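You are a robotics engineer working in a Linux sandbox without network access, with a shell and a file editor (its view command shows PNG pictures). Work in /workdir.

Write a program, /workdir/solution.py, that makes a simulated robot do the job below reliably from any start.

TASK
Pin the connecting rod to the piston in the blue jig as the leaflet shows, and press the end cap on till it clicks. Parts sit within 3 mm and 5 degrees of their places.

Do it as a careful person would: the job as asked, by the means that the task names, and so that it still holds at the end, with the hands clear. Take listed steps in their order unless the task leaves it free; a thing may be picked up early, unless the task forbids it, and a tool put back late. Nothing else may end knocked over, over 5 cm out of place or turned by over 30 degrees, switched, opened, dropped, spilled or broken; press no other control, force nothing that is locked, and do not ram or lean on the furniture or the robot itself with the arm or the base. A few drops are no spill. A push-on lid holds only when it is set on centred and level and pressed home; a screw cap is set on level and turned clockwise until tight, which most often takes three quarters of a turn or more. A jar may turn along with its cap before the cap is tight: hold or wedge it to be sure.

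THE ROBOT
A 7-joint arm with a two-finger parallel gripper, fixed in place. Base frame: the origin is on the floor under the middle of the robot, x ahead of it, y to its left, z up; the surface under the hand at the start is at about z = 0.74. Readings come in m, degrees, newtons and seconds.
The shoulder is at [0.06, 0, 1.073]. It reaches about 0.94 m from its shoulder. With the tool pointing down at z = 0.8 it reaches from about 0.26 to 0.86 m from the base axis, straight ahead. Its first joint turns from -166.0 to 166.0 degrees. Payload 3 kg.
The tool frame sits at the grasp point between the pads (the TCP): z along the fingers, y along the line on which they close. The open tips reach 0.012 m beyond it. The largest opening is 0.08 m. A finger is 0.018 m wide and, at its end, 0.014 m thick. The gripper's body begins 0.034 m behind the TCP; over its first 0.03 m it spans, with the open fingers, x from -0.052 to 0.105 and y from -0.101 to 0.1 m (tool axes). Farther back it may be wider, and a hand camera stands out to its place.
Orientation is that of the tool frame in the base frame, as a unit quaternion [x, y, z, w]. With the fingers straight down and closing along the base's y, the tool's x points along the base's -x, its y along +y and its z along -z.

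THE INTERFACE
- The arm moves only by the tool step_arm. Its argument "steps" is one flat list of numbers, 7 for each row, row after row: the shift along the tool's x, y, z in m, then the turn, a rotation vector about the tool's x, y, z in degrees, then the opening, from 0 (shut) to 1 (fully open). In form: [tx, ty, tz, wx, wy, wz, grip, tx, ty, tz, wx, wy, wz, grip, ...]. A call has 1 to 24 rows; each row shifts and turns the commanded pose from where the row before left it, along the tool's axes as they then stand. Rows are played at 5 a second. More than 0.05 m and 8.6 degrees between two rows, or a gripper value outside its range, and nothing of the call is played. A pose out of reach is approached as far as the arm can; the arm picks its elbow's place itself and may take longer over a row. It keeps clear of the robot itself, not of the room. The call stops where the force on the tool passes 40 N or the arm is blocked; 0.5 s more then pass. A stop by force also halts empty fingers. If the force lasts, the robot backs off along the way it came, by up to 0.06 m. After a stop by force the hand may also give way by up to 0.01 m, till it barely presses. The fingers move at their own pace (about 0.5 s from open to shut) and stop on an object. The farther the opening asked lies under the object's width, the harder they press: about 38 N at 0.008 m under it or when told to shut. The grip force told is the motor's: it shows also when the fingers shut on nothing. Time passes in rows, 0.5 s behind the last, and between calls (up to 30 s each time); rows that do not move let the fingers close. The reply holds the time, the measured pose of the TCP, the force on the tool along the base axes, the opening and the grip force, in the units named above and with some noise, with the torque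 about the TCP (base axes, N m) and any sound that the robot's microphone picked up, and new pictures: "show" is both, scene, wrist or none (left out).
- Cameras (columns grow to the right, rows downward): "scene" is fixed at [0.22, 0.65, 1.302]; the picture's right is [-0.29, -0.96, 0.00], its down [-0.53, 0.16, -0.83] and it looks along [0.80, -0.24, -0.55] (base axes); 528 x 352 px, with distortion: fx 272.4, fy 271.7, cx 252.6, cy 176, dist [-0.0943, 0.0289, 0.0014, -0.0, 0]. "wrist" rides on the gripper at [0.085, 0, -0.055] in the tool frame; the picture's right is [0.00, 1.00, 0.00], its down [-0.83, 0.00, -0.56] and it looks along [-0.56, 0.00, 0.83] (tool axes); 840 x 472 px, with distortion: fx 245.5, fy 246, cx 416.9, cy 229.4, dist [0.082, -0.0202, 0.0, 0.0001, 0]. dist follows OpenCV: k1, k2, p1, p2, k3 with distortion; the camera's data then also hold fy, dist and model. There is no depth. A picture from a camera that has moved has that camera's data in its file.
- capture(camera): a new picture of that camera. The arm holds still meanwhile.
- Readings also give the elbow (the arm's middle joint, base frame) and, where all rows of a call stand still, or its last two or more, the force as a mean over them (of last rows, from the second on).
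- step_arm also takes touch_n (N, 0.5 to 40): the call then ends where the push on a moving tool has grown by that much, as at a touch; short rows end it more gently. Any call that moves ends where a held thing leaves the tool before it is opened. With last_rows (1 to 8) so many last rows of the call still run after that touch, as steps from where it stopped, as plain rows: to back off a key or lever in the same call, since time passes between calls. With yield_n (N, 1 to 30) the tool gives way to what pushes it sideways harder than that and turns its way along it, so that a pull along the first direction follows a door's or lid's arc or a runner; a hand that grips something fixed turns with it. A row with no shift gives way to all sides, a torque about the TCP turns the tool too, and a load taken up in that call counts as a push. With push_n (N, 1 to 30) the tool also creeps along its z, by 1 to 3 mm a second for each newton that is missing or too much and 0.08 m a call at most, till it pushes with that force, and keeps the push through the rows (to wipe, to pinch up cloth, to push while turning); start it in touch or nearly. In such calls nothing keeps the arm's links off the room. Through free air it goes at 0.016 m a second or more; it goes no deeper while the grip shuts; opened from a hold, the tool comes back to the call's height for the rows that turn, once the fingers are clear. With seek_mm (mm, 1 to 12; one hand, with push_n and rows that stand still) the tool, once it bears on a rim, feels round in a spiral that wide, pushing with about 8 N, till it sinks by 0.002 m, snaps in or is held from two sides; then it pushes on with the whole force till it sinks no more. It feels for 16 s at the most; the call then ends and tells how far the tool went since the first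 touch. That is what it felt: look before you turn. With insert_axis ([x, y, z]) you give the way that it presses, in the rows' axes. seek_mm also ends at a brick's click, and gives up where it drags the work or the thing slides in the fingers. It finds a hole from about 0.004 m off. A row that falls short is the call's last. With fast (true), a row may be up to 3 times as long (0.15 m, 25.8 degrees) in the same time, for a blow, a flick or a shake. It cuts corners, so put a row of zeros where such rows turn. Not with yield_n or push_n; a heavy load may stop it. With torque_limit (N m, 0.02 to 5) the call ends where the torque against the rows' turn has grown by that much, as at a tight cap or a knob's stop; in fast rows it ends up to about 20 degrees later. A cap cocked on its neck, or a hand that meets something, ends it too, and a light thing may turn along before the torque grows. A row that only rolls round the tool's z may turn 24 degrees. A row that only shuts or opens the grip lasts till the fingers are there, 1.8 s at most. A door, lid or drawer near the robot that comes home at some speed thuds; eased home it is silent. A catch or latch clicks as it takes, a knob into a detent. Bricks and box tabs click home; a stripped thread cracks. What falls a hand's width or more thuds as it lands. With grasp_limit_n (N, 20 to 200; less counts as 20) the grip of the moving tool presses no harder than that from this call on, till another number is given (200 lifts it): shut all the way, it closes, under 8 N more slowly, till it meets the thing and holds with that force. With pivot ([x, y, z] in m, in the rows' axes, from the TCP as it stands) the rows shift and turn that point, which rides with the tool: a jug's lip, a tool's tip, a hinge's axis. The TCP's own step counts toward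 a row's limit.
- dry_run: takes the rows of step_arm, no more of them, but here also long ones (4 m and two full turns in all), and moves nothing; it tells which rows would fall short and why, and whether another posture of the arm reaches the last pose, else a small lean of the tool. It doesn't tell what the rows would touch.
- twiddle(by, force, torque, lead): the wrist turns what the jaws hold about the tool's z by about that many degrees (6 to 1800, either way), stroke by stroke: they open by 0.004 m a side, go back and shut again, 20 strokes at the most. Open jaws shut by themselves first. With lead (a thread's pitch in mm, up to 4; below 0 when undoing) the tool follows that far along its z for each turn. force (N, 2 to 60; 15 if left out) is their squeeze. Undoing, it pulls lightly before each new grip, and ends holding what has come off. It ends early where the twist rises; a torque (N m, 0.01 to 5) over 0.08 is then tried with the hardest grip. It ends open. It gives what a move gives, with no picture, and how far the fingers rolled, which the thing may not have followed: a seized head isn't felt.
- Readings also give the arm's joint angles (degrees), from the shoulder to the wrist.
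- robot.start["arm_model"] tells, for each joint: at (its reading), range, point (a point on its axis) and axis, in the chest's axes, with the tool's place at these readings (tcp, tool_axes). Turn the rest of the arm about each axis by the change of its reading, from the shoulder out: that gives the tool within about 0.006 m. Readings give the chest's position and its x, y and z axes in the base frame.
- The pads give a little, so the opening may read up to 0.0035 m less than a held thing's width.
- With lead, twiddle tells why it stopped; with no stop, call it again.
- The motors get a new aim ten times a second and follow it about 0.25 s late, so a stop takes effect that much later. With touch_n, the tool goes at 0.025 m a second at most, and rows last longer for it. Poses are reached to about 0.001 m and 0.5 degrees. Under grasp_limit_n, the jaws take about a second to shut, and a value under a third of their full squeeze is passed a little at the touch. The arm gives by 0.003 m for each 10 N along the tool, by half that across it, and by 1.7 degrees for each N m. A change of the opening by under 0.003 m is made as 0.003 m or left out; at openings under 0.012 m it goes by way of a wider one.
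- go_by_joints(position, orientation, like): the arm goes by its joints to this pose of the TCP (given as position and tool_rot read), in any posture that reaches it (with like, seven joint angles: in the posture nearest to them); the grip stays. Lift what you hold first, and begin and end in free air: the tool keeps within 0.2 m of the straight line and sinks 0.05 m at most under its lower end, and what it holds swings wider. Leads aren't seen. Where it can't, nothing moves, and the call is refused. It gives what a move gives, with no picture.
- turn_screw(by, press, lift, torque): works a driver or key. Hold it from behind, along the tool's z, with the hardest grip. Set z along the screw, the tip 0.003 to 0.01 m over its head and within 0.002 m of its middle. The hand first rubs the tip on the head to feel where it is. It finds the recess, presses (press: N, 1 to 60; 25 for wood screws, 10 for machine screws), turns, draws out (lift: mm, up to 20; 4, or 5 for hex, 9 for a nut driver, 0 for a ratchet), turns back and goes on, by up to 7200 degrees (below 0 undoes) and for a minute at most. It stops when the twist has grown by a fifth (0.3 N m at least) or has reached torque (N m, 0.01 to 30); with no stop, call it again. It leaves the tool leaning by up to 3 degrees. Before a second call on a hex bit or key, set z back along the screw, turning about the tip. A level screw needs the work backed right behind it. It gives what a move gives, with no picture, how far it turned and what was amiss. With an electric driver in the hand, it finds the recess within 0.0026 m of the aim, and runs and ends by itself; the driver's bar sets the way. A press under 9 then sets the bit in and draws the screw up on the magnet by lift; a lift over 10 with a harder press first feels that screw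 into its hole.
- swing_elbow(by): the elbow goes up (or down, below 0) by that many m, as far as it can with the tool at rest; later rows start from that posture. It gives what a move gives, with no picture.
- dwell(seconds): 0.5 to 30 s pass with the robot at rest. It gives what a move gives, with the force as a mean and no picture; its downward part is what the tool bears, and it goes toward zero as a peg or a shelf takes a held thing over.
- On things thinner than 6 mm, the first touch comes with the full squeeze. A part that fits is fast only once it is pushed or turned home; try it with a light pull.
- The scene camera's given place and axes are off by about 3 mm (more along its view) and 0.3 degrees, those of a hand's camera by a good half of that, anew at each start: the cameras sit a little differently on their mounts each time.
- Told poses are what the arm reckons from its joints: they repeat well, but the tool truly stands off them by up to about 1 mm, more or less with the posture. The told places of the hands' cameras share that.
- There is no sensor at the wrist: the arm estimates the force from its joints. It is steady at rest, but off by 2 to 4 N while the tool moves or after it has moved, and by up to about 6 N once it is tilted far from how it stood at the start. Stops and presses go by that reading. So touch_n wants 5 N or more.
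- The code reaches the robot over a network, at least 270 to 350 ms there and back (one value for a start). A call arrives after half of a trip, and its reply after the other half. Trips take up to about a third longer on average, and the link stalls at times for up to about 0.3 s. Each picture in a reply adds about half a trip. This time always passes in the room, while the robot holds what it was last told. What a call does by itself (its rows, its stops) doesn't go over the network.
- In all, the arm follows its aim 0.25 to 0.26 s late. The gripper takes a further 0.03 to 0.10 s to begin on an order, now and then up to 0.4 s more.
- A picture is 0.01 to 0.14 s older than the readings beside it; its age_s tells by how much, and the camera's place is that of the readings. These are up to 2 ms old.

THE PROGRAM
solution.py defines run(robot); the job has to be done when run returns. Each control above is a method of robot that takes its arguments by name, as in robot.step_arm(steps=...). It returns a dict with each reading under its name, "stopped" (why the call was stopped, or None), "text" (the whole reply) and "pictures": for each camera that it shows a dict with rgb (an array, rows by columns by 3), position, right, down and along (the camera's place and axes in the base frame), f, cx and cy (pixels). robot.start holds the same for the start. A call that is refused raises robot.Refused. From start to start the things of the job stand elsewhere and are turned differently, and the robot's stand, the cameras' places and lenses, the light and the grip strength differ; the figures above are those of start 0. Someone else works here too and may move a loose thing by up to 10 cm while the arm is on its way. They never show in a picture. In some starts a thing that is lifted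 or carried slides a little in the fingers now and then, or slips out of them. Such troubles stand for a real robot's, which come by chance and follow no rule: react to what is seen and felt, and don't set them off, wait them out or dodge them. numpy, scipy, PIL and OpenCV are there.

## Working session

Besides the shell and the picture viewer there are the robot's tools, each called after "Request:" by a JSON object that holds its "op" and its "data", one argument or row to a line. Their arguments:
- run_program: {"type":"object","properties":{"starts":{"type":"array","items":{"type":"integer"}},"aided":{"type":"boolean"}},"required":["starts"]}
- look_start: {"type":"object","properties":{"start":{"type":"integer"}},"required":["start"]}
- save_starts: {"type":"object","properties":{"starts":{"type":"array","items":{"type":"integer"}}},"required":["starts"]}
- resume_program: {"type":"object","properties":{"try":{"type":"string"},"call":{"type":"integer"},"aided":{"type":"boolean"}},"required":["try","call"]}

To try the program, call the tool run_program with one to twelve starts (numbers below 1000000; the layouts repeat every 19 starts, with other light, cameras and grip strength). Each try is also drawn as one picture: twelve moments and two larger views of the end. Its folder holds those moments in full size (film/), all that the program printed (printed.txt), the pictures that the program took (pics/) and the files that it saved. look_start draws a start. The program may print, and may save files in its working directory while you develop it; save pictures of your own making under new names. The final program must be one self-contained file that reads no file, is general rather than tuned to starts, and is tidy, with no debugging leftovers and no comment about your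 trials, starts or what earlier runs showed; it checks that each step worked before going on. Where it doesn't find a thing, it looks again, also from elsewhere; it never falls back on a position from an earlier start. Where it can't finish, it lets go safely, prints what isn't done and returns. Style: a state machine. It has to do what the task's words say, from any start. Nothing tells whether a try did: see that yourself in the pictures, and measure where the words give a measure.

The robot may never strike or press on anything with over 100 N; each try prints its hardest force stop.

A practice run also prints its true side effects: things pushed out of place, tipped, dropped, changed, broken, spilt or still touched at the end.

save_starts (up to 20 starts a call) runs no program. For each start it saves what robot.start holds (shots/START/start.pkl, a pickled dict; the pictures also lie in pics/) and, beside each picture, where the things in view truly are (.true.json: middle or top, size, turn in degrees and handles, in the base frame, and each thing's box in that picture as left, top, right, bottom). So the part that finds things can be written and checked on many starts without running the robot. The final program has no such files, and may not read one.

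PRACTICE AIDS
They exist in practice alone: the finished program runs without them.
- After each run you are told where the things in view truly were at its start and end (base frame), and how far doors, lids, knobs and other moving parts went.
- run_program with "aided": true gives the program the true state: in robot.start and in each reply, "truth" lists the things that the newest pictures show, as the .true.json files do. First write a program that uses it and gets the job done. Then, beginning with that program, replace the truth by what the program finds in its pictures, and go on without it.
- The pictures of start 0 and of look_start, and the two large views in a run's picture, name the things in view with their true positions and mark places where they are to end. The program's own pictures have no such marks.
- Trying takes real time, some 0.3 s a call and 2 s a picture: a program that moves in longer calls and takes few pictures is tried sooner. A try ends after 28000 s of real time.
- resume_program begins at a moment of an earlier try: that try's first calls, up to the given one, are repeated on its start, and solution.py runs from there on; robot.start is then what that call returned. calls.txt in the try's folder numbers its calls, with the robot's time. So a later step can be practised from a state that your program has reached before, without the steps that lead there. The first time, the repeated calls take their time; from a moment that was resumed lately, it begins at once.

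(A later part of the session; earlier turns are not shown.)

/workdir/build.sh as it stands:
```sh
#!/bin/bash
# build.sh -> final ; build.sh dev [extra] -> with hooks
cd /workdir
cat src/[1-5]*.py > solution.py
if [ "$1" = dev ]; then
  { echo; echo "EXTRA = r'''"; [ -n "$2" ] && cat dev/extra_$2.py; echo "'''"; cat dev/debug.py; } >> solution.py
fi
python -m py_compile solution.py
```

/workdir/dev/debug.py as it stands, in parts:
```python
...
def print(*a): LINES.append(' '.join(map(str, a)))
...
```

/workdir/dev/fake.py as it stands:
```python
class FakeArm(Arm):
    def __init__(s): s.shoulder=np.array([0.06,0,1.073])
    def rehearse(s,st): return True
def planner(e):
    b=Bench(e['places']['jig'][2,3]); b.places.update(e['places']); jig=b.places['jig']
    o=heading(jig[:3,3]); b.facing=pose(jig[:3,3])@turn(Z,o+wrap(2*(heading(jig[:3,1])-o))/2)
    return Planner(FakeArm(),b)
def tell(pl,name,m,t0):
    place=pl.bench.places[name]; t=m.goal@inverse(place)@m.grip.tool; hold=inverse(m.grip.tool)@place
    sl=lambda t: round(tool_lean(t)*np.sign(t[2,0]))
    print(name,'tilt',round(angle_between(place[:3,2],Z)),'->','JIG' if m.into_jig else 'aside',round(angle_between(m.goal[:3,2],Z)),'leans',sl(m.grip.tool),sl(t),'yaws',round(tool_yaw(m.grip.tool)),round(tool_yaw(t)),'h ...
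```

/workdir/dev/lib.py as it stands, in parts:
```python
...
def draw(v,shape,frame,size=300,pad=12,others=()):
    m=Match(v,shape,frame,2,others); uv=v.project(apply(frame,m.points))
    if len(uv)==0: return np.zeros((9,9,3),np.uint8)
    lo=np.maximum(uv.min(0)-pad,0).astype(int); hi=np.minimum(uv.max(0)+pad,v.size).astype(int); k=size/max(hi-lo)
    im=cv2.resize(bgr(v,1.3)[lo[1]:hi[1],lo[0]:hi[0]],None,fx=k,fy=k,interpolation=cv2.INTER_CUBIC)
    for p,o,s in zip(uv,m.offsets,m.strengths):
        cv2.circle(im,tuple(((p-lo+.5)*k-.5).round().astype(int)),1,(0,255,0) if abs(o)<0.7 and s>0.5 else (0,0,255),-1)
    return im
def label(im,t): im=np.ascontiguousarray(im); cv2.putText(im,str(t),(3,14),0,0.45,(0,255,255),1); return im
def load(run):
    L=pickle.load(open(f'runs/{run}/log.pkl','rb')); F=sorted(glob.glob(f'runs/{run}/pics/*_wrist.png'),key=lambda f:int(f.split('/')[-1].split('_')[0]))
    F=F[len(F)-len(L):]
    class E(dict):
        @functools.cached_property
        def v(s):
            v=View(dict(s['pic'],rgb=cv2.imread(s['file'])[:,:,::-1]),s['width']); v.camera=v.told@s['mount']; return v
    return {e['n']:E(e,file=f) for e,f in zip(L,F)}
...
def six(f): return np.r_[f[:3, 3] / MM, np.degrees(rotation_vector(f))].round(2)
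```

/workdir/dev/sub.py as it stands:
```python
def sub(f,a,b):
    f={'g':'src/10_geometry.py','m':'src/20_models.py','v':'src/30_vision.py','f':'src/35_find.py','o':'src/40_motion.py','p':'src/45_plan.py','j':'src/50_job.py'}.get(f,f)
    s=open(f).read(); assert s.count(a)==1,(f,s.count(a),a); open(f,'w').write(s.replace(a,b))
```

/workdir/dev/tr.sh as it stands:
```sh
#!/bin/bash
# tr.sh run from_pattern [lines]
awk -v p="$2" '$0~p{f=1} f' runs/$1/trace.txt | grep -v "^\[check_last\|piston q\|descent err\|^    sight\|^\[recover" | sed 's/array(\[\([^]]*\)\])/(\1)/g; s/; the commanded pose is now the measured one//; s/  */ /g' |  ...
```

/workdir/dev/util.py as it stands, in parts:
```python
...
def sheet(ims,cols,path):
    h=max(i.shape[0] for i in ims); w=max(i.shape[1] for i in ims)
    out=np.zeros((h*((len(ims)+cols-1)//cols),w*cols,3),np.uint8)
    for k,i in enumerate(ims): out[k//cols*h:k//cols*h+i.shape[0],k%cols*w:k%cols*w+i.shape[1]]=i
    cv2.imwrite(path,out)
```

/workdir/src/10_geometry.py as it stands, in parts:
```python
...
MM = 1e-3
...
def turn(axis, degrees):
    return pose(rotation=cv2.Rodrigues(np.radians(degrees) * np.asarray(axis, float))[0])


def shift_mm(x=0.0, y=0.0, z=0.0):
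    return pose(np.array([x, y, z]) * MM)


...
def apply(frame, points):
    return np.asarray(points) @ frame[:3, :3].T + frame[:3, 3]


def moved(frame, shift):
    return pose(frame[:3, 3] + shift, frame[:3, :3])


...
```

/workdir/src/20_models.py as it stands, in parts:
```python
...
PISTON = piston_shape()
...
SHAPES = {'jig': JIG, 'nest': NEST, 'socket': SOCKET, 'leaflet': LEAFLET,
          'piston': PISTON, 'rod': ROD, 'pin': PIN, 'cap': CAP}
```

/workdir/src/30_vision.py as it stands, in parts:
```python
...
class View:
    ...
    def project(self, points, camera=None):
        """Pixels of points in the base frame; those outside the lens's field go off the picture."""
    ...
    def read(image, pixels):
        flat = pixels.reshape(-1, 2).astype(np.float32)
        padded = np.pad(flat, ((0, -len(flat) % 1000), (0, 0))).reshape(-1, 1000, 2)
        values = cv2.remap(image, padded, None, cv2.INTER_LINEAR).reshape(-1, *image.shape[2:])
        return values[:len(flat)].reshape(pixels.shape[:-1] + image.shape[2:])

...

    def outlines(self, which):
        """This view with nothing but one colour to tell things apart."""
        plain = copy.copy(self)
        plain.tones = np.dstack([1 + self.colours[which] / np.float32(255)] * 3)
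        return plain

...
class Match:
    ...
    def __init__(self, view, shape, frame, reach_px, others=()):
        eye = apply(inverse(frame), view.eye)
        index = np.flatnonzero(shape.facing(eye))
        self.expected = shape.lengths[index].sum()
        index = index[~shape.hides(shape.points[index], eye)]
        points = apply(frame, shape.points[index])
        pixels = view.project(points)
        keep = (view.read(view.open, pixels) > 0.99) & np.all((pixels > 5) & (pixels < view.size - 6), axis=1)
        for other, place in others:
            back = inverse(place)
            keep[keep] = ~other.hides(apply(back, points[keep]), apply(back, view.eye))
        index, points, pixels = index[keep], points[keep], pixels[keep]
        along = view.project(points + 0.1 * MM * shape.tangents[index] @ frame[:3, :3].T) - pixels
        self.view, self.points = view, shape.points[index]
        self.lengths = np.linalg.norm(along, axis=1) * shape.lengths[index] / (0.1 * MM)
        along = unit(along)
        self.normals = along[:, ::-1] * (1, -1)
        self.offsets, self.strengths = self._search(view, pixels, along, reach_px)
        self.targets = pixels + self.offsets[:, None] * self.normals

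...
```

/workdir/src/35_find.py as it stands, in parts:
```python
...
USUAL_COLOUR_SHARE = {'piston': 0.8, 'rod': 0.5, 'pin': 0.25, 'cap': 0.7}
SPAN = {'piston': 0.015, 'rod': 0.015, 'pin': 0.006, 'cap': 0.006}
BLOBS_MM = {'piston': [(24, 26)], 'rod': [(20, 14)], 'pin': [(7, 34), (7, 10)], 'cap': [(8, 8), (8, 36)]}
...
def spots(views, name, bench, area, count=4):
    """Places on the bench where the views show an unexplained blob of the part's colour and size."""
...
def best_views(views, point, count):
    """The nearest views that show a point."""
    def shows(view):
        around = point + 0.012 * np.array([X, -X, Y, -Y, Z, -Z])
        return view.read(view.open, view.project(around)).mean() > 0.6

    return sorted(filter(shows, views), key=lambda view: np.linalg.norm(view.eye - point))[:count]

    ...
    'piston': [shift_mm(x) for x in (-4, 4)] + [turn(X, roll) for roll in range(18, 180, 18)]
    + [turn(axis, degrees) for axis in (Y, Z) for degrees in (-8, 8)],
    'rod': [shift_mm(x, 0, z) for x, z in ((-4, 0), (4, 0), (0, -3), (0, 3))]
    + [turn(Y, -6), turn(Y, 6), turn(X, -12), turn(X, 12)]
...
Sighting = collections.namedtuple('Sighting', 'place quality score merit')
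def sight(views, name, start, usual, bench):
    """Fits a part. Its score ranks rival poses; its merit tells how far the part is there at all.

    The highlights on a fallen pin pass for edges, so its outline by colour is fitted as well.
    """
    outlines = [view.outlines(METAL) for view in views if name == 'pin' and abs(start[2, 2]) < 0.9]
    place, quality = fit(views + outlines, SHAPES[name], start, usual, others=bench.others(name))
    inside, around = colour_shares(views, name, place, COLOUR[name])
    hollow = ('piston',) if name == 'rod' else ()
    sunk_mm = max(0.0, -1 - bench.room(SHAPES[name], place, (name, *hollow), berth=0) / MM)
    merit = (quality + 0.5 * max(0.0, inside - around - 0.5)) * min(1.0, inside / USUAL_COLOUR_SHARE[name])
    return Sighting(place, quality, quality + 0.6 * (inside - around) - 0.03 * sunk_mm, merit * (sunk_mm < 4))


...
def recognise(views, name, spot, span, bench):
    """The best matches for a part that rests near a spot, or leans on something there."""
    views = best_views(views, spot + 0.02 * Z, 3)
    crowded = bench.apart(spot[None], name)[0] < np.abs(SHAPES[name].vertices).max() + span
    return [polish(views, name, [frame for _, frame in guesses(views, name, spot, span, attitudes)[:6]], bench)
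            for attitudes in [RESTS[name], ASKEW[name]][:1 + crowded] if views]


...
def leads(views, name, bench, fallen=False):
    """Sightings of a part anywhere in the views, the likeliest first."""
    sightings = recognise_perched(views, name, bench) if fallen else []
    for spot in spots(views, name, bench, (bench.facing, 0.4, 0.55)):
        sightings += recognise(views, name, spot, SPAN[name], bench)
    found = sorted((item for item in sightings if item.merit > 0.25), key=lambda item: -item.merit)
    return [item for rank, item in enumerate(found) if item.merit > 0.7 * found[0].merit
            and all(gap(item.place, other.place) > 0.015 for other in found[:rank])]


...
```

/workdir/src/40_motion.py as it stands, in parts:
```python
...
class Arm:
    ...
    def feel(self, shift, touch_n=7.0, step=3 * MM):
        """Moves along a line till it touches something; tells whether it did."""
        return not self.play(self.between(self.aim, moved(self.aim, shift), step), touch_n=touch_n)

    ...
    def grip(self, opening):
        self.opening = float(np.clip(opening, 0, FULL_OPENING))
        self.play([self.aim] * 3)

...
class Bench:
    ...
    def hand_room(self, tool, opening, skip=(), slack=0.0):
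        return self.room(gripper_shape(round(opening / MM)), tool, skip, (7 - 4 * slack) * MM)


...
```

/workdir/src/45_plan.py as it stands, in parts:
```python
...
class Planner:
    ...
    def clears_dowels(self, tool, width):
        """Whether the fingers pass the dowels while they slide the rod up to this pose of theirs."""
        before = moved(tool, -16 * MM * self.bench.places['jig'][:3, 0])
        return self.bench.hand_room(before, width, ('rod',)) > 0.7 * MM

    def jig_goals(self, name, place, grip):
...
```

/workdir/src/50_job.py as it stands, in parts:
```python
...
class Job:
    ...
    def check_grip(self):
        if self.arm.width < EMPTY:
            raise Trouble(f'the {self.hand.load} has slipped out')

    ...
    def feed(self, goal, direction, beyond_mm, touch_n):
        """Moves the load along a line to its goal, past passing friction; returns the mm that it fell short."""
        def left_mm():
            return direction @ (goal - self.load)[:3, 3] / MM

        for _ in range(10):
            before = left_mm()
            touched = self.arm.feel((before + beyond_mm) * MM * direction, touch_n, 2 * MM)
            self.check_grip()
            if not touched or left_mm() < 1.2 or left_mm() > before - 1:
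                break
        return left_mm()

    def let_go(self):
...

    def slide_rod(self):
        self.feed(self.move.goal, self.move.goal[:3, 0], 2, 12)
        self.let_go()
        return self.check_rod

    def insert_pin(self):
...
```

Request:
{"op": "run_program", "data": {
  "starts": [30,31,32,33,34,35],
  "aided": true
}}

```text
start 30: the program ran to its end; ended at 342 s after 161 calls; force stops 0; side effects: none; picture: runs/026_start30/film.png
truly, at the start (base frame, m): piston middle [0.772, 0.266, 0.765], turned 24.0 degrees; connecting rod middle [0.704, 0.047, 0.748], turned -30.0 degrees; piston pin middle [0.46, -0.038, 0.758], turned 27.0 degrees; end cap middle [0.452, 0.188, 0.745], turned -35.0 degrees
truly, at the end (base frame, m): piston middle [0.586, 0.235, 0.78], turned -90.0 degrees; connecting rod middle [0.585, 0.182, 0.779], turned -90.0 degrees; end cap middle [0.586, 0.23, 0.802], turned -50.0 degrees; leaflet middle [0.933, 0.203, 0.873], turned -91.0 degrees
survey lay_piston lay_rod slide_rod insert_pin set_cap press_cap
peak MB 374 cpu 87
Done: the rod is pinned to the piston and the end cap is home.

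start 31: the program ran to its end; ended at 750 s after 360 calls; force stops 0; side effects: none; picture: runs/026_start31/film.png
truly, at the start (base frame, m): piston middle [0.514, 0.133, 0.772], turned -23.0 degrees; connecting rod middle [0.752, 0.031, 0.748], turned 60.0 degrees; piston pin middle [0.511, 0.009, 0.758], turned -165.0 degrees; end cap middle [0.485, -0.057, 0.745], turned -50.0 degrees
truly, at the end (base frame, m): piston middle [0.585, 0.185, 0.78], turned -91.0 degrees; connecting rod middle [0.585, 0.132, 0.779], turned -90.0 degrees; end cap middle [0.586, 0.18, 0.803], turned -6.0 degrees; leaflet middle [0.917, 0.106, 0.873], turned -89.0 degrees
survey recover recover lay_piston lay_rod slide_rod lay_rod slide_rod insert_pin recover survey insert_pin recover set_aside set_aside insert_pin set_cap press_cap
peak MB 374 cpu 205
lift: a move was cut short (stopped in row 5: the held thing left the tool; the commanded pose is now the measured one)
lift: a move was cut short (stopped in row 5: the held thing left the tool; the commanded pose is now the measured one)
insert_pin: a move was cut short (stopped in row 16: the held thing left the tool; the commanded pose is now the measured one)
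insert_pin: a move was cut short (stopped in row 4: the held thing left the tool; the commanded pose is now the measured one)
Done: the rod is pinned to the piston and the end cap is home.

start 32: the program ran to its end; ended at 509 s after 239 calls; force stops 0; side effects: none; picture: runs/026_start32/film.png
truly, at the start (base frame, m): piston middle [0.484, 0.171, 0.765], turned 144.0 degrees; connecting rod middle [0.715, 0.204, 0.748], turned -37.0 degrees; piston pin middle [0.485, -0.057, 0.758], turned -61.0 degrees; end cap middle [0.787, -0.083, 0.745], turned 90.0 degrees
truly, at the end (base frame, m): piston middle [0.585, 0.185, 0.78], turned -90.0 degrees; connecting rod middle [0.585, 0.132, 0.779], turned -90.0 degrees; end cap middle [0.586, 0.18, 0.803], turned 121.0 degrees; leaflet middle [0.894, 0.193, 0.873], turned -92.0 degrees
survey lay_piston recover survey lay_piston recover lay_piston lay_rod slide_rod insert_pin set_cap press_cap
peak MB 374 cpu 191
lay_piston: a move was cut short (stopped in row 10: the held thing left the tool; the commanded pose is now the measured one)
lay_piston: a move was cut short (stopped in row 10: the held thing left the tool; the commanded pose is now the measured one)
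    held #153 q 0.66 at [-40.63   0.06  12.65] SLID [-5.29  0.27  0.51  1.23 -3.06  0.04] w 15.6 | vs seat [-43.46  -0.99  18.91   1.28   3.1   -0.07]
Done: the rod is pinned to the piston and the end cap is home.

start 33: the program ran to its end; ended at 785 s after 370 calls; force stops 0; side effects: none; picture: runs/026_start33/film.png
truly, at the start (base frame, m): piston middle [0.531, 0.392, 0.765], turned 105.0 degrees; connecting rod middle [0.51, -0.115, 0.748], turned -32.0 degrees; piston pin middle [0.634, -0.152, 0.758], turned 179.0 degrees; end cap middle [0.767, -0.006, 0.745], turned -91.0 degrees
truly, at the end (base frame, m): piston middle [0.636, 0.185, 0.78], turned -90.0 degrees; connecting rod middle [0.635, 0.132, 0.779], turned -91.0 degrees; end cap middle [0.636, 0.18, 0.802], turned -79.0 degrees; leaflet middle [0.967, 0.209, 0.873], turned -89.0 degrees
survey survey lay_piston recover survey survey set_aside set_aside lay_piston lay_rod slide_rod lay_rod slide_rod insert_pin recover insert_pin set_cap press_cap
peak MB 374 cpu 270
lay_piston: a move was cut short (stopped in row 9: the held thing left the tool; the commanded pose is now the measured one)
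    held #162 q 0.68 at [-11.58   0.1    5.68] SLID [ -3.78   0.07  -4.5    0.6  -14.92   0.83] w 53.9
    held #290 q 0.8 at [-0.9   0.09 23.78] SLID [-0.56  0.05  7.09 -0.16  0.61 -0.  ] w 12.9
insert_pin: a move was cut short (stopped in row 15: the held thing left the tool; the commanded pose is now the measured one)
    held #350 q 0.86 at [ 1.19  0.11 15.05] SLID [ 1.67  0.1   3.99  0.02  1.82 -0.  ] w 17.5 | vs seat [ -1.68  -0.49  15.62  -1.51   2.32 -75.94]
Done: the rod is pinned to the piston and the end cap is home.

start 34: the program ran to its end; ended at 299 s after 145 calls; force stops 0; side effects: none; picture: runs/026_start34/film.png
truly, at the start (base frame, m): piston middle [0.595, 0.357, 0.765], turned 179.0 degrees; connecting rod middle [0.795, 0.187, 0.748], turned 155.0 degrees; piston pin middle [0.532, 0.061, 0.758], turned -158.0 degrees; end cap middle [0.647, -0.191, 0.745], turned -25.0 degrees
truly, at the end (base frame, m): piston middle [0.685, 0.135, 0.78], turned -90.0 degrees; connecting rod middle [0.685, 0.082, 0.779], turned -90.0 degrees; end cap middle [0.685, 0.13, 0.802], turned 5.0 degrees; leaflet middle [1.002, 0.083, 0.873], turned -92.0 degrees
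survey lay_piston lay_rod slide_rod insert_pin set_cap press_cap
peak MB 374 cpu 60
Done: the rod is pinned to the piston and the end cap is home.

start 35: the program ran to its end; ended at 615 s after 273 calls; force stops 0; side effects: none; picture: runs/026_start35/film.png
truly, at the start (base frame, m): piston middle [0.487, 0.211, 0.765], turned -136.0 degrees; connecting rod middle [0.711, 0.193, 0.748], turned -151.0 degrees; piston pin middle [0.638, -0.055, 0.758], turned 59.0 degrees; end cap middle [0.68, 0.048, 0.745], turned 21.0 degrees
truly, at the end (base frame, m): piston middle [0.585, 0.185, 0.78], turned -90.0 degrees; connecting rod middle [0.585, 0.131, 0.779], turned -90.0 degrees; end cap middle [0.585, 0.18, 0.803], turned 105.0 degrees; leaflet middle [0.904, 0.199, 0.873], turned -93.0 degrees
survey recover lay_piston recover lay_rod recover lay_rod recover survey lay_rod slide_rod insert_pin set_cap press_cap
peak MB 374 cpu 266
lift: a move was cut short (stopped in row 5: the held thing left the tool; the commanded pose is now the measured one)
lift: a move was cut short (stopped in row 5: the held thing left the tool; the commanded pose is now the measured one)
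lay_rod: a move was cut short (stopped in row 12: the held thing left the tool; the commanded pose is now the measured one)
lay_rod: a move was cut short (stopped in row 8: the held thing left the tool; the commanded pose is now the measured one)
Done: the rod is pinned to the piston and the end cap is home.
```

```bash
cd /workdir && for r in 31 33; do dev/tr.sh 026_start$r 'choose_grip:rod' 34 | grep -v "^ route" | cut -c1-175; echo ======; done; dev/tr.sh 026_start33 'find_parts' 24
```

```text
[choose_grip:rod] #108 t=244.0
 move JIG open 62 w 40 pick yaw/lean -165 12 goal [584.85 91.92 791.59] 45 11
[pick:rod] #109 t=244.0
[lift:rod] #117 t=268.8
 held #119 q 0.78 at [-2.74 0.16 12.51] change [-0.43 0.27 -0.12 -0.17 -0.24 0.81] w 39.4
[lay_rod:rod] #119 t=270.7
 held #122 q 0.78 at [-2.71 0.28 12.48] change [ 0.03 0.11 -0.03 -0.19 0.25 0.41] w 39.4 | vs seat [-39.46 0.17 19.25 0.29 0.19 -0.27]
 held #124 q 0.76 at [-2.63 0.35 12.38] change [ 0.08 0.07 -0.1 -0.21 0.13 -0.23] w 39.4 | vs seat [-38.69 -0.32 7.19 0.21 -0.37 -0.11]
 #125 t=285.0 {'touch_n': 6} STOP stopped in row 4: touch [0.5851, 0.0531, 0.7921] [0.4, 0.7, 1.6] 0.0394 
 short -0.04
[slide_rod:rod] #125 t=285.0
 #126 t=289.7 {'touch_n': 12} STOP stopped in row 19: touch [0.5846, 0.083, 0.792] [-0.5, 0.3, 1.4] 0.0394 
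 #127 t=291.6 {'touch_n': 12} STOP stopped in row 5: touch [0.5846, 0.083, 0.792] [-0.5, 1.4, 1.1] 0.0394 
 short 9.01
[check_rod:rod] #130 t=296.9
 off seat [-9.24 0.66 0.54 0.91 -0.03 -0.23] -> check_piston
[check_piston:rod] #134 t=301.1
 off seat [-0.05 -0.57 0.73 -0.2 -1.03 0.34] -> locate
[locate:rod] #138 t=305.9
 recognise_again [(0.69, 0.93, 0.69), (0.66, 0.58, 0. ), (0.55, 0.34, 0. ), (0.69, 0.93, 0.69), (0.46, 0.62, 0.46)]
 cpu 9.4
 rod [584.49 121.97 779.16] tilt 0.4 yaw 90 err [-0.51 -1.03 0.16] 0
[choose_grip:rod] #142 t=310.5
 move JIG open 38 w 16 pick yaw/lean -90 4 goal [584.42 126.26 792.48] -90 5
[pick:rod] #144 t=310.5
[lift:rod] #151 t=334.7
 held #154 q 0.63 at [-35.36 -0.01 10.02] change [ 0.18 0.3 0.57 -0.33 0.37 -0.92] w 16.3 | vs seat [-38.99 0.98 34.71 0.5 -0.03 0.25]
[lay_rod:rod] #154 t=339.2
 held #156 q 0.73 at [-35.32 0.3 10.18] change [ 0.04 0.31 0.16 -0.11 0.12 -0.19] w 16.3 | vs seat [-37.95 -0.14 18.53 -0.1 -0.26 0.43]
 held #158 q 0.64 at [-35.26 0.46 10.16] change [ 0.06 0.16 -0.03 0.04 0.05 -0.11] w 16.3 | vs seat [-39.46 -0.16 7.17 -0.17 0.2 0.05]
 #159 t=346.6 {'touch_n': 6} [0.5853, 0.0871, 0.7929] [0.8, 1.5, 3.5] 0.016 
 short 1.12
======
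[choose_grip:rod] #212 t=493.6
 move JIG open 38 w 16 pick yaw/lean -32 0 goal [634.78 128.22 791.41] -90 0
[pick:rod] #213 t=493.6
[lift:rod] #220 t=512.3
 held #222 q 0.77 at [-34.93 0.13 12.12] change [ 0.46 0.09 -0.18 -0.39 0.26 -0.05] w 16.1
[lay_rod:rod] #222 t=514.1
 held #224 q 0.73 at [-34.74 0.09 11.99] change [ 0.19 -0.04 -0.13 -0.11 0.17 0.01] w 16.1 | vs seat [-38.97 0.13 19.69 -0.08 -0.58 0.4 ]
 held #226 q 0.72 at [-34.97 0.01 12.14] change [-0.24 -0.08 0.15 -0.12 -0.26 0.06] w 16.1 | vs seat [-39.81 -1.03 6.31 -0.2 -0.33 -0.12]
 held #228 q 0.73 at [-34.82 -0.01 12.05] change [ 0.16 -0.02 -0.09 -0.29 0.12 0.04] w 16.1 | vs seat [-39.03 0.33 7.2 0.14 0.12 -0.06]
 held #230 q 0.74 at [-34.63 -0.15 11.91] change [ 0.18 -0.14 -0.14 -0.46 0.14 0.13] w 16.1 | vs seat [-39.08 0.37 6.44 -0.12 -0.5 -0.22]
 #231 t=528.6 {'touch_n': 6} [0.6355, 0.0887, 0.7914] [-0.5, -1.6, 2.9] 0.0161 
 short 0.21
[slide_rod:rod] #231 t=528.6
 #232 t=530.6 {'touch_n': 12} STOP stopped in row 6: touch [0.6353, 0.0962, 0.7913] [-0.6, -0.2, 1.5] 0.0161 
 #233 t=533.0 {'touch_n': 12} STOP stopped in row 8: touch [0.6353, 0.107, 0.7912] [-0.3, -0.4, 1.2] 0.0161 
 #234 t=534.4 {'touch_n': 12} STOP stopped in row 3: touch [0.6354, 0.1078, 0.7913] [-0.2, -0.6, 2.5] 0.0161 
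 short 19.23
[check_rod:rod] #237 t=539.6
 off seat [-20.12 -0.6 0.09 0.99 -0.62 -0.07] -> check_piston
[check_piston:rod] #241 t=545.5
 off seat [ 0.3 -0.44 -0.23 -0.32 -0.76 0.27] -> locate
[locate:rod] #245 t=550.0
 recognise_again [(0.75, 1.02, 0.75), (0.31, 0.21, 0. ), (0.57, 0.43, 0. ), (0.75, 1.02, 0.75), (0.45, 0.67, 0.45)]
 cpu 11.2
 rod [635.64 112.65 778.4 ] tilt 0.4 yaw 90 err [-0.36 0.65 -0.6 ] 0
[choose_grip:rod] #249 t=554.3
 move JIG open 38 w 16 pick yaw/lean -90 4 goal [634.64 127.97 792. ] -90 4
[pick:rod] #251 t=554.3
[lift:rod] #258 t=579.8
 held #261 q 0.71 at [-35.49 -0.38 8.96] change [-0.41 -0.47 0.2 0.02 -0.33 1.29] w 16.1 | vs seat [-39.41 -0.37 35.31 0.71 -0.31 -1.54]
[lay_rod:rod] #261 t=583.6
 held #263 q 0.74 at [-35.7 -0.64 9.09] change [-0.21 -0.26 0.12 -0.33 -0.27 0.17] w 16.1 | vs seat [-39.18 -0.28 17.9 -0.07 -0.23 -0.24]
======
[find_parts:piston] #22 t=37.2
 cpu 33.5
 piston [271.2 -13.44 775.61] tilt 17.8 yaw -143 err [-259.8 -405.44 10.61] 10
 rod [ 510.15 -114.56 747.1 ] tilt 0.3 yaw 148 err [ 0.15 0.44 -0.9 ] 0
 pin [ 633.52 -151.56 757.1 ] tilt 0.1 yaw 7 err [-0.48 0.44 -0.9 ] 0
 cap [765.96 -4.93 745.3 ] tilt 20.5 yaw 24 err [-1.04 1.07 0.3 ] 0
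[locate:piston] #22 t=37.2
 recognise_again []
[locate:piston] #22 t=37.2
[survey:piston] #22 t=37.2
[find_parts:piston] #42 t=102.8
 leads [(272., -13., 775.), (531., 388., 767.)]
 leads [( 544., -136., 747.), (248., -54., 760.)]
 leads [(766., -5., 744.)]
 leads [( 634., -152., 757.)]
 cpu 30.8
 piston [268.11 -15.75 774.18] tilt 17.6 yaw -143 err [-262.89 -407.75 9.18] 10
 rod [ 510.24 -114.59 746.86] tilt 0.5 yaw 148 err [ 0.24 0.41 -1.14] 0
 pin [ 633.54 -151.63 757.18] tilt 0.1 yaw 2 err [-0.46 0.37 -0.82] 0
 cap [766.15 -4.81 744.22] tilt 0.0 yaw -1 err [-0.85 1.19 -0.78] 0
[locate:piston] #42 t=102.8
 recognise_again []
 piston [530.13 392.33 765.83] tilt 159.2 yaw 105 err [-0.87 0.33 0.83] 10
[locate:piston] #42 t=102.8
```

```bash
cd /workdir && python - <<'EOF'
import re,glob
for t in sorted(glob.glob('runs/02*/trace.txt')):
    L=open(t).read().split('\n')
    for i,l in enumerate(L):
        if l.startswith('[slide_rod'):
            held=[x for x in L[max(0,i-6):i] if 'vs seat' in x]
            j=i+1; st=[]
            while not L[j].startswith('['):
                m=re.search(r'row (\d+)',L[j])
                if 'touch_n' in L[j]: st.append(m[1] if m else '-')
                if 'short' in L[j]: sh=L[j].split()[-1]
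                j+=1
            down=[x for x in L[i-3:i] if 'touch_n' in x]
            off=[x for x in L[j:j+4] if 'off seat' in x]
            print(t[5:-10],re.sub(' +',' ',held[-1].split('vs seat')[1]) if held else '', 'w',held[-1].split(' w ')[1][:4] if held else '', 'T' if 'STOP' in down[-1] else '-',L[i-1].split()[-1],'stops',','.join(st),'short',sh)
EOF
dev/tr.sh 026_start33 'held #263' 16 | cut -c1-160
```

```text
020_start13  [-38.87 -0.31 6.96 -0.05 0.22 -0.08] w 15.8 T -0.04 stops  short -1.23
020_start15  [-38.95 -0.81 6.65 -0.5 -0.27 0.37] w 15.8 - 0.94 stops 11 short -0.91
020_start17  [-38.52 -0.14 7.11 0.28 -0.11 0.07] w 39.5 T 0.24 stops  short -0.88
020_start18  [-39.08 -0.07 6.85 0.29 -0.29 -0.2 ] w 15.9 - 0.86 stops 5,11 short -1.2
020_start5  [-39.1 -0.1 7.09 -0.37 0.23 -0.07] w 16.1 - 0.76 stops  short -0.96
020_start5  [-39.26 0.04 6.66 0.2 -0.44 0.11] w 16.1 - 0.6 stops 6 short -0.62
020_start5  [-39.46 -0.41 6.27 -0.07 -0.31 -0.05] w 15.7 - 0.45 stops 7 short -0.36
021_start8  [-38.82 0.17 7.23 0.1 0.18 0.18] w 16.0 - -0.68 stops  short 0.47
024_start0  [-38.44 0.42 7.61 -0.27 -0.08 0.09] w 16.2 - 0.59 stops  short -1.38
024_start1  [-38.59 -0.33 6.24 -0.22 -0.14 0.24] w 16.2 - 0.04 stops  short -0.38
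024_start10  [-39.18 -0.4 7.31 0.29 0.03 0.3 ] w 15.8 T -0.01 stops  short -0.44
024_start12  [-38.7 0.13 7.24 0.67 -0.21 0.11] w 16.3 - 0.3 stops  short -0.74
024_start16  [-38.66 -0.18 7.81 0.66 0.19 0.02] w 16.1 - 0.5 stops 11 short -1.06
024_start9  [-38.81 -0.47 7.57 0.01 0.28 -0.25] w 15.8 - 0.4 stops 7 short -0.74
025_start22  [-39.47 -0.52 6.68 0.14 0.19 -0.08] w 15.8 T 0.53 stops  short -0.87
025_start23  [-39.4 -0.56 6.75 0.5 -0.38 0.11] w 16.2 T 1.08 stops  short -0.56
025_start24  [-38.92 -0.5 7.2 0.08 -0.48 0.03] w 16.2 T 0.71 stops  short -0.71
025_start25  [-38.8 -0.65 6.67 0.4 -0.31 0.36] w 16.2 T 0.47 stops  short -0.96
025_start26  [ -39.43 -0.28 7.22 -179.88 -0.31 0.12] w 15.9 - 0.29 stops 3,8 short -0.64
025_start27  [-39.42 -0.32 6.76 0.15 -0.15 -0. ] w 15.8 - 0.7 stops 6,5,7,4 short -1.43
026_start30  [-37.96 -0.46 6.73 -0.15 -0.5 -0.38] w 16.3 T 0.35 stops  short -1.21
026_start31  [-38.69 -0.32 7.19 0.21 -0.37 -0.11] w 39.4 T -0.04 stops 19,5 short 9.01
026_start31  [-39.46 -0.16 7.17 -0.17 0.2 0.05] w 16.3 - 1.12 stops 3,5,5,3 short -1.44
026_start32  [-39.42 0.22 7.54 -0.15 -0.13 0.05] w 15.6 - 0.67 stops 3,3,7 short -1.31
026_start33  [-39.08 0.37 6.44 -0.12 -0.5 -0.22] w 16.1 - 0.21 stops 6,8,3 short 19.23
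026_start33  [-39.14 -0.56 6.65 0.3 -0.23 0.09] w 16.1 T 1.14 stops  short -0.56
026_start34  [-38.68 0.02 7.82 0.55 0.06 -0.23] w 16.2 - 0.31 stops 5,8,5 short -1.22
026_start35  [-38.97 -0.51 6.42 -0.13 -0.24 0.22] w 16.1 - 0.59 stops  short -1.5
 held #263 q 0.74 at [-35.7 -0.64 9.09] change [-0.21 -0.26 0.12 -0.33 -0.27 0.17] w 16.1 | vs seat [-39.18 -0.28 17.9 -0.07 -0.23 -0.24]
 held #265 q 0.73 at [-35.47 -0.21 8.96] change [ 0.22 0.43 -0.13 0.98 0.31 -0.29] w 16.1 | vs seat [-38.98 -0.9 6.9 0.95 -0.49 0.63]
 held #267 q 0.72 at [-35.43 -0.28 8.92] change [ 0.04 -0.07 -0.04 -0.01 0.03 0.04] w 16.1 | vs seat [-39.14 -0.56 6.65 0.3 -0.23 0.09]
 #268 t=593.8 {'touch_n': 6} STOP stopped in row 5: touch [0.6348, 0.0882, 0.7914] [-0.2, -1.1, 3.5] 0.0161 
 short 1.14
[slide_rod:rod] #268 t=593.8
 short -0.56
[check_rod:rod] #272 t=604.1
 off seat [-0.56 0.42 -0.02 0.7 -0.25 0.52] -> locate
[locate:pin] #276 t=610.2
 recognise_again [(0.7 , 0.97, 0.7 ), (0.71, 0.98, 0.71)]
 pin [ 633.77 -151.34 757.24] tilt 0.1 yaw -6 err [-0.23 0.66 -0.76] 0
[choose_grip:pin] #280 t=616.7
 move JIG open 36 w 14 pick yaw/lean 60 0 goal [635.03 180.76 817.88] 90 0
[pick:pin] #281 t=616.7
[lift:pin] #288 t=632.2
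```

```bash
cd /workdir && cat > dev/x.py <<'EOF'
exec(open('dev/lib.py').read()); exec(open('dev/fake.py').read())
L=load('026_start33'); ns=[n for n in L if 4<=n<=22]; views=[L[n].v for n in ns]
e=L[[n for n in L if n>22][0]]
for v in views: v.camera=v.told@e['mount']
pl=planner(e); b=pl.bench
for k in ('piston','rod','pin','cap'): b.places.pop(k,None)
ims=[]
for spot in spots(views,'piston',b,(b.facing,0.4,0.55)):
    for s in recognise(views,'piston',spot,0.015,b):
        print(spot,six(s.place),np.round(s[1:],2))
        for v in best_views(views,spot+0.02*Z,3): ims.append(label(draw(v,PISTON,s.place,200,40),np.round(s.merit,2)))
sheet(ims[:12],6,'pics/a.png')
EOF
python dev/x.py
```

```text
[0.5347 0.3753 0.7391] [531.65 388.1  766.16 -10.52   7.37 104.57] [0.54 0.92 0.  ]
[0.2947 0.2352 0.7391] [288.34 222.18 781.73 -23.58  -0.58 177.72] [0.43 0.71 0.43]
[ 0.2908 -0.0208  0.7391] [ 275.02  -10.58  776.39   19.33  -13.7  -142.92] [0.75 1.   0.75]
[0.2987 0.3892 0.7391] [ 281.64  371.83  775.75   34.99   -3.76 -164.07] [0.22 0.45 0.22]
```

View /workdir/pics/a.png

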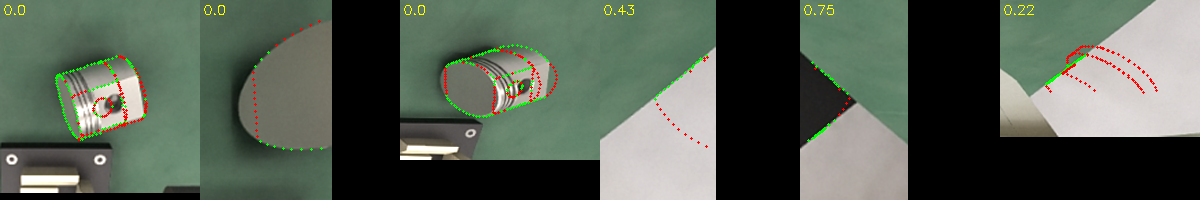

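```bash
cd /workdir && grep -n "\.expected" src/* dev/lib.py | head; cat > dev/x.py <<'EOF'
exec(open('dev/sub.py').read())
sub('v', '''        self.expected = shape.lengths[index].sum()
''', '')
sub('v', '''    def outlines(self, which):''', '''    def shows(self, points):
        """The share of the points that are in the picture and not behind the gripper."""
        return self.read(self.open, self.project(points)).mean()

    def outlines(self, which):''')
sub('f', '''    def shows(view):
        around = point + 0.012 * np.array([X, -X, Y, -Y, Z, -Z])
        return view.read(view.open, view.project(around)).mean() > 0.6

    return sorted(filter(shows, views), key=lambda view: np.linalg.norm(view.eye - point))[:count]''',
'''    around = point + 0.012 * np.array([X, -X, Y, -Y, Z, -Z])
    showing = [view for view in views if view.shows(around) > 0.6]
    return sorted(showing, key=lambda view: np.linalg.norm(view.eye - point))[:count]''')
sub('f', '''    return Sighting(place, quality, quality''', '''    merit *= min(1.0, max(view.shows(apply(place, SHAPES[name].probes)) for view in views) / 0.7)
    return Sighting(place, quality, quality''')
sub('f', '''    + [turn(axis, degrees) for axis in (Y, Z) for degrees in (-8, 8)],''', '''    + [turn(axis, degrees) for axis in (Y, Z) for degrees in (-8, 8)]
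    + [shift_mm(10) @ turn(Z, 180) @ turn(Y, pitch) for pitch in (-18, 0, 18)],''')
sub('f', "SPAN = {'piston': 0.015,", "SPAN = {'piston': 0.018,")
sub('f', "item.merit > 0.7 * found[0].merit", "item.merit > 0.6 * found[0].merit")
sub('j', '''    def slide_rod(self):
        self.feed(''', '''    def slide_rod(self):
        """A new grip lets the rod settle flat on the slide, so that it neither drags nor meets the piston's bosses."""
        self.arm.grip(self.arm.width + 5 * MM)
        self.arm.grip(0)
        self.feed(''')
sub('j', '''        for _ in range(10):
            before = left_mm()
            touched = self.arm.feel((before + beyond_mm) * MM * direction, touch_n, 2 * MM)
            self.check_grip()
            if not touched or left_mm() < 1.2 or left_mm() > before - 1:
                break
        return left_mm()
''', '''        lefts = [left_mm()]
        while len(lefts) < 3 or lefts[-1] < lefts[-3] - 1:
            touched = self.arm.feel((lefts[-1] + beyond_mm) * MM * direction, touch_n, 2 * MM)
            self.check_grip()
            lefts.append(left_mm())
            if not touched or lefts[-1] < 1.2:
                break
        return lefts[-1]
''')
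sub('p', '''        before = moved(tool, -16 * MM * self.bench.places['jig'][:3, 0])
        return self.bench.hand_room(before, width, ('rod',)) > 0.7 * MM
''', '''        back = -MM * self.bench.places['jig'][:3, 0]
        return all(self.bench.hand_room(moved(tool, mm * back), width, ('rod',)) > 0.7 * MM for mm in (16, 8, 24, 0))
''')
EOF
python dev/x.py; cat > dev/reg_leads.py <<'EOF'
exec(open('dev/lib.py').read()); exec(open('dev/fake.py').read())
cv2.setNumThreads(1)
NM = dict(piston='piston', rod='connecting rod', pin='piston pin', cap='end cap')
k,m=int(sys.argv[1]),int(sys.argv[2]); lo=int(sys.argv[3])
runs=[t[5:-8] for t in sorted(glob.glob('runs/0*/log.pkl')) if int(t[5:8])>=lo and t[5:8] not in ('021','022','023')][k::m]
for run in runs:
    L=load(run); ns=[]
    for n in L:
        if L[n]['state'].startswith('survey'): ns.append(n)
        elif ns: e=L[n]; break
    views=[L[n].v for n in ns]
    for v in views: v.camera=v.told@e['mount']
    b=planner(e).bench; T=L[ns[-1]]['truth']; out=[]; t0=time.time()
    for p in NM: b.places.pop(p,None)
    for p in ('piston','rod','cap','pin'):
        ls=leads(views,p,b)
        if ls: b.places[p]=ls[0].place
        errs=[(int(np.linalg.norm(apply(l.place,SHAPES[p].middle)-T[NM[p]]['centre'])/MM) if NM[p] in T else -1,float(round(l.merit,2))) for l in ls]
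        out.append(f"{p}:{'!!' if not errs or errs[0][0]>6 else ''}"+' '.join(f'{a}/{b}' for a,b in errs))
    print(run,' | '.join(out),round(time.time()-t0),flush=True)
EOF
export OMP_NUM_THREADS=1; python dev/reg_leads.py 0 2 19 > /tmp/r0.txt 2>&1 & OMP_NUM_THREADS=1 python dev/reg_leads.py 1 2 19 > /tmp/r1.txt 2>&1; wait; sort /tmp/r0.txt /tmp/r1.txt
```

```text
src/30_vision.py:121:        self.expected = shape.lengths[index].sum()
019_start13 piston:1/0.86 | rod:1/0.85 | cap:1/0.47 | pin:1/0.74 44
019_start14 piston:0/0.93 | rod:1/0.92 | cap:1/0.79 | pin:1/0.65 34
019_start16 piston:0/0.89 | rod:1/0.93 | cap:1/0.97 | pin:1/0.77 44
019_start2 piston:0/0.79 | rod:0/0.86 | cap:0/0.97 | pin:0/0.64 45
019_start3 piston:1/0.9 | rod:0/0.85 | cap:1/0.96 | pin:1/0.75 29
019_start7 piston:0/0.74 | rod:0/0.88 | cap:0/1.01 | pin:0/0.76 30
020_start13 piston:1/0.86 | rod:1/0.85 | cap:1/0.61 | pin:1/0.71 47
020_start15 piston:0/0.92 | rod:1/0.91 | cap:1/0.82 | pin:1/0.72 42
020_start17 piston:0/0.8 | rod:0/0.87 | cap:0/0.99 | pin:0/0.63 30
020_start18 piston:0/0.88 | rod:0/0.91 | cap:1/1.08 | pin:1/0.76 466/0.54 42
020_start5 piston:1/0.79 | rod:1/0.72 | cap:0/0.92 | pin:0/0.75 32
020_start8 piston:0/0.88 | rod:0/0.87 | cap:0/0.86 | pin:0/0.71 41
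024_start0 piston:1/0.92 | rod:1/0.86 | cap:1/1.0 | pin:1/0.71 30
024_start1 piston:1/0.71 | rod:1/0.85 | cap:1/0.93 | pin:0/0.62 44
024_start10 piston:0/0.79 | rod:1/0.94 | cap:0/0.9 | pin:1/0.62 40
024_start12 piston:1/0.77 | rod:1/0.82 | cap:0/0.95 | pin:0/0.61 40
024_start16 piston:0/0.85 | rod:1/0.94 | cap:1/0.94 | pin:1/0.76 501/0.61 58
024_start9 piston:0/0.93 | rod:1/0.85 | cap:0/0.84 | pin:0/0.76 29
025_start22 piston:0/0.81 | rod:0/0.83 | cap:1/0.93 | pin:0/0.72 33
025_start23 piston:1/0.93 | rod:1/0.9 | cap:1/0.91 | pin:1/0.74 32
025_start24 piston:0/0.81 | rod:1/0.92 | cap:1/0.93 | pin:1/0.75 24
025_start25 piston:1/0.86 | rod:1/0.88 | cap:0/0.98 | pin:1/0.63 29
025_start26 piston:1/0.77 | rod:1/0.87 | cap:1/1.01 | pin:0/0.75 28
025_start27 piston:1/0.97 | rod:1/0.87 | cap:1/0.92 | pin:1/0.7 37
026_start30 piston:2/0.85 | rod:1/0.84 | cap:1/1.01 | pin:2/0.67 32
026_start31 piston:1/0.73 | rod:1/0.84 | cap:0/0.95 | pin:1/0.69 55
026_start32 piston:1/0.8 | rod:2/0.82 | cap:3/0.47 | pin:1/0.7 42
026_start33 piston:0/0.99 | rod:0/0.88 | cap:1/0.87 | pin:1/0.6 29
026_start34 piston:0/0.94 | rod:1/0.92 | cap:1/0.9 | pin:0/0.84 44
026_start35 piston:1/0.81 | rod:2/0.9 | cap:2/0.87 | pin:2/0.7 45
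```

```bash
cd /workdir && sed -i "s/_print('\\\\n'.join(l\[:170\] for l in LINES if not l.startswith((' ', '\[')) or 'SLID' in l)\[-1200:\])/_print('\\\\n'.join(re.sub(r'a move was cut short .stopped in row \\\\d+: the held thing left the tool.*', 'SLIP', l)[:130] for l in LINES if not l.startswith((' ', '[')))[-1200:])/" dev/debug.py && tail -2 dev/debug.py && ./build.sh dev
```

```text
    import resource; _print('peak MB', resource.getrusage(resource.RUSAGE_SELF).ru_maxrss // 1024, 'cpu', round(time.process_time()))
    _print('\n'.join(re.sub(r'a move was cut short .stopped in row \d+: the held thing left the tool.*', 'SLIP', l)[:130] for l in LINES if not l.startswith((' ', '[')))[-1200:])
```

Request:
{"op": "run_program", "data": {
  "starts": [36,37,38,39,40,41],
  "aided": true
}}

```text
start 36: the program ran to its end; ended at 567 s after 272 calls; force stops 0; side effects: none; picture: runs/027_start36/film.png
truly, at the start (base frame, m): piston middle [0.712, 0.178, 0.765], turned 36.0 degrees; connecting rod middle [0.686, 0.006, 0.748], turned 100.0 degrees; piston pin middle [0.485, 0.083, 0.758], turned 137.0 degrees; end cap middle [0.498, 0.195, 0.745], turned -30.0 degrees
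truly, at the end (base frame, m): piston middle [0.586, 0.185, 0.78], turned -90.0 degrees; connecting rod middle [0.585, 0.132, 0.779], turned -90.0 degrees; end cap middle [0.586, 0.18, 0.802], turned -90.0 degrees; leaflet middle [0.86, 0.179, 0.873], turned -91.0 degrees
survey set_aside recover set_aside lay_piston lay_rod recover set_aside lay_rod recover lay_rod slide_rod insert_pin set_cap press_cap
peak MB 374 cpu 138
set_aside: SLIP
lay_rod: the fingers would catch on the dowels
lay_rod: SLIP
Done: the rod is pinned to the piston and the end cap is home.

start 37: the program ran to its end; ended at 326 s after 161 calls; force stops 0; side effects: none; picture: runs/027_start37/film.png
truly, at the start (base frame, m): piston middle [0.666, 0.084, 0.765], turned -87.0 degrees; connecting rod middle [0.705, 0.224, 0.748], turned -17.0 degrees; piston pin middle [0.417, 0.208, 0.758], turned -121.0 degrees; end cap middle [0.481, 0.097, 0.745], turned -60.0 degrees
truly, at the end (base frame, m): piston middle [0.586, 0.235, 0.78], turned -90.0 degrees; connecting rod middle [0.585, 0.182, 0.779], turned -90.0 degrees; end cap middle [0.586, 0.23, 0.803], turned -44.0 degrees; leaflet middle [0.89, 0.269, 0.873], turned -89.0 degrees
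survey lay_piston lay_rod slide_rod insert_pin set_cap press_cap
peak MB 374 cpu 113
Done: the rod is pinned to the piston and the end cap is home.

start 38: the program ran to its end; ended at 612 s after 305 calls; force stops 0; side effects: none; picture: runs/027_start38/film.png
truly, at the start (base frame, m): piston middle [0.784, 0.013, 0.765], turned -116.0 degrees; connecting rod middle [0.721, 0.332, 0.748], turned 179.0 degrees; piston pin middle [0.725, 0.266, 0.758], turned -45.0 degrees; end cap middle [0.574, 0.256, 0.745], turned 92.0 degrees
truly, at the end (base frame, m): piston middle [0.635, 0.235, 0.78], turned -90.0 degrees; connecting rod middle [0.635, 0.182, 0.779], turned -90.0 degrees; end cap middle [0.635, 0.23, 0.802], turned 17.0 degrees; leaflet middle [0.906, 0.285, 0.873], turned -90.0 degrees
survey set_aside recover set_aside set_aside lay_piston lay_rod slide_rod insert_pin set_cap recover set_aside recover set_cap press_cap
peak MB 374 cpu 155
set_aside: SLIP
set_cap: SLIP
set_aside: SLIP
Done: the rod is pinned to the piston and the end cap is home.

start 39: the program ran to its end; ended at 535 s after 248 calls; force stops 0; side effects: none; picture: runs/027_start39/film.png
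truly, at the start (base frame, m): piston middle [0.036, 0.62, 0.771], turned 81.0 degrees; connecting rod middle [0.201, 0.773, 0.748], turned 60.0 degrees; piston pin middle [0.072, 0.766, 0.758], turned -62.0 degrees; end cap middle [0.136, 0.563, 0.745], turned -89.0 degrees
truly, at the end (base frame, m): piston middle [-0.035, 0.685, 0.78], turned 0.0 degrees; connecting rod middle [0.018, 0.685, 0.779], turned 0.0 degrees; end cap middle [-0.03, 0.685, 0.803], turned -79.0 degrees; leaflet middle [0.07, 0.961, 0.873], turned 0.0 degrees
survey lay_piston lay_rod slide_rod recover lay_rod recover lay_rod slide_rod insert_pin set_cap press_cap
peak MB 374 cpu 174
lift: SLIP
lay_rod: the rod met something or slipped out
Done: the rod is pinned to the piston and the end cap is home.

start 40: the program ran to its end; ended at 434 s after 223 calls; force stops 0; side effects: none; picture: runs/027_start40/film.png
truly, at the start (base frame, m): piston middle [0.739, 0.503, 0.765], turned -24.0 degrees; connecting rod middle [0.746, 0.226, 0.748], turned -85.0 degrees; piston pin middle [0.427, 0.055, 0.758], turned -147.0 degrees; end cap middle [0.455, 0.269, 0.745], turned 112.0 degrees
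truly, at the end (base frame, m): piston middle [0.635, 0.285, 0.78], turned -89.0 degrees; connecting rod middle [0.635, 0.232, 0.779], turned -90.0 degrees; end cap middle [0.635, 0.28, 0.803], turned 98.0 degrees; leaflet middle [0.916, 0.271, 0.873], turned -96.0 degrees
survey lay_piston set_aside lay_rod slide_rod lay_rod slide_rod insert_pin set_cap press_cap
peak MB 374 cpu 120
Done: the rod is pinned to the piston and the end cap is home.

start 41: the program ran to its end; ended at 332 s after 152 calls; force stops 0; side effects: none; picture: runs/027_start41/film.png
truly, at the start (base frame, m): piston middle [0.781, 0.231, 0.765], turned 43.0 degrees; connecting rod middle [0.735, -0.081, 0.748], turned 35.0 degrees; piston pin middle [0.507, 0.232, 0.758], turned -16.0 degrees; end cap middle [0.52, -0.054, 0.745], turned -79.0 degrees
truly, at the end (base frame, m): piston middle [0.635, 0.185, 0.78], turned -90.0 degrees; connecting rod middle [0.635, 0.132, 0.779], turned -90.0 degrees; end cap middle [0.635, 0.18, 0.802], turned -49.0 degrees; leaflet middle [0.947, 0.119, 0.873], turned -94.0 degrees
survey lay_piston lay_rod slide_rod insert_pin set_cap press_cap
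peak MB 374 cpu 88
Done: the rod is pinned to the piston and the end cap is home.
```

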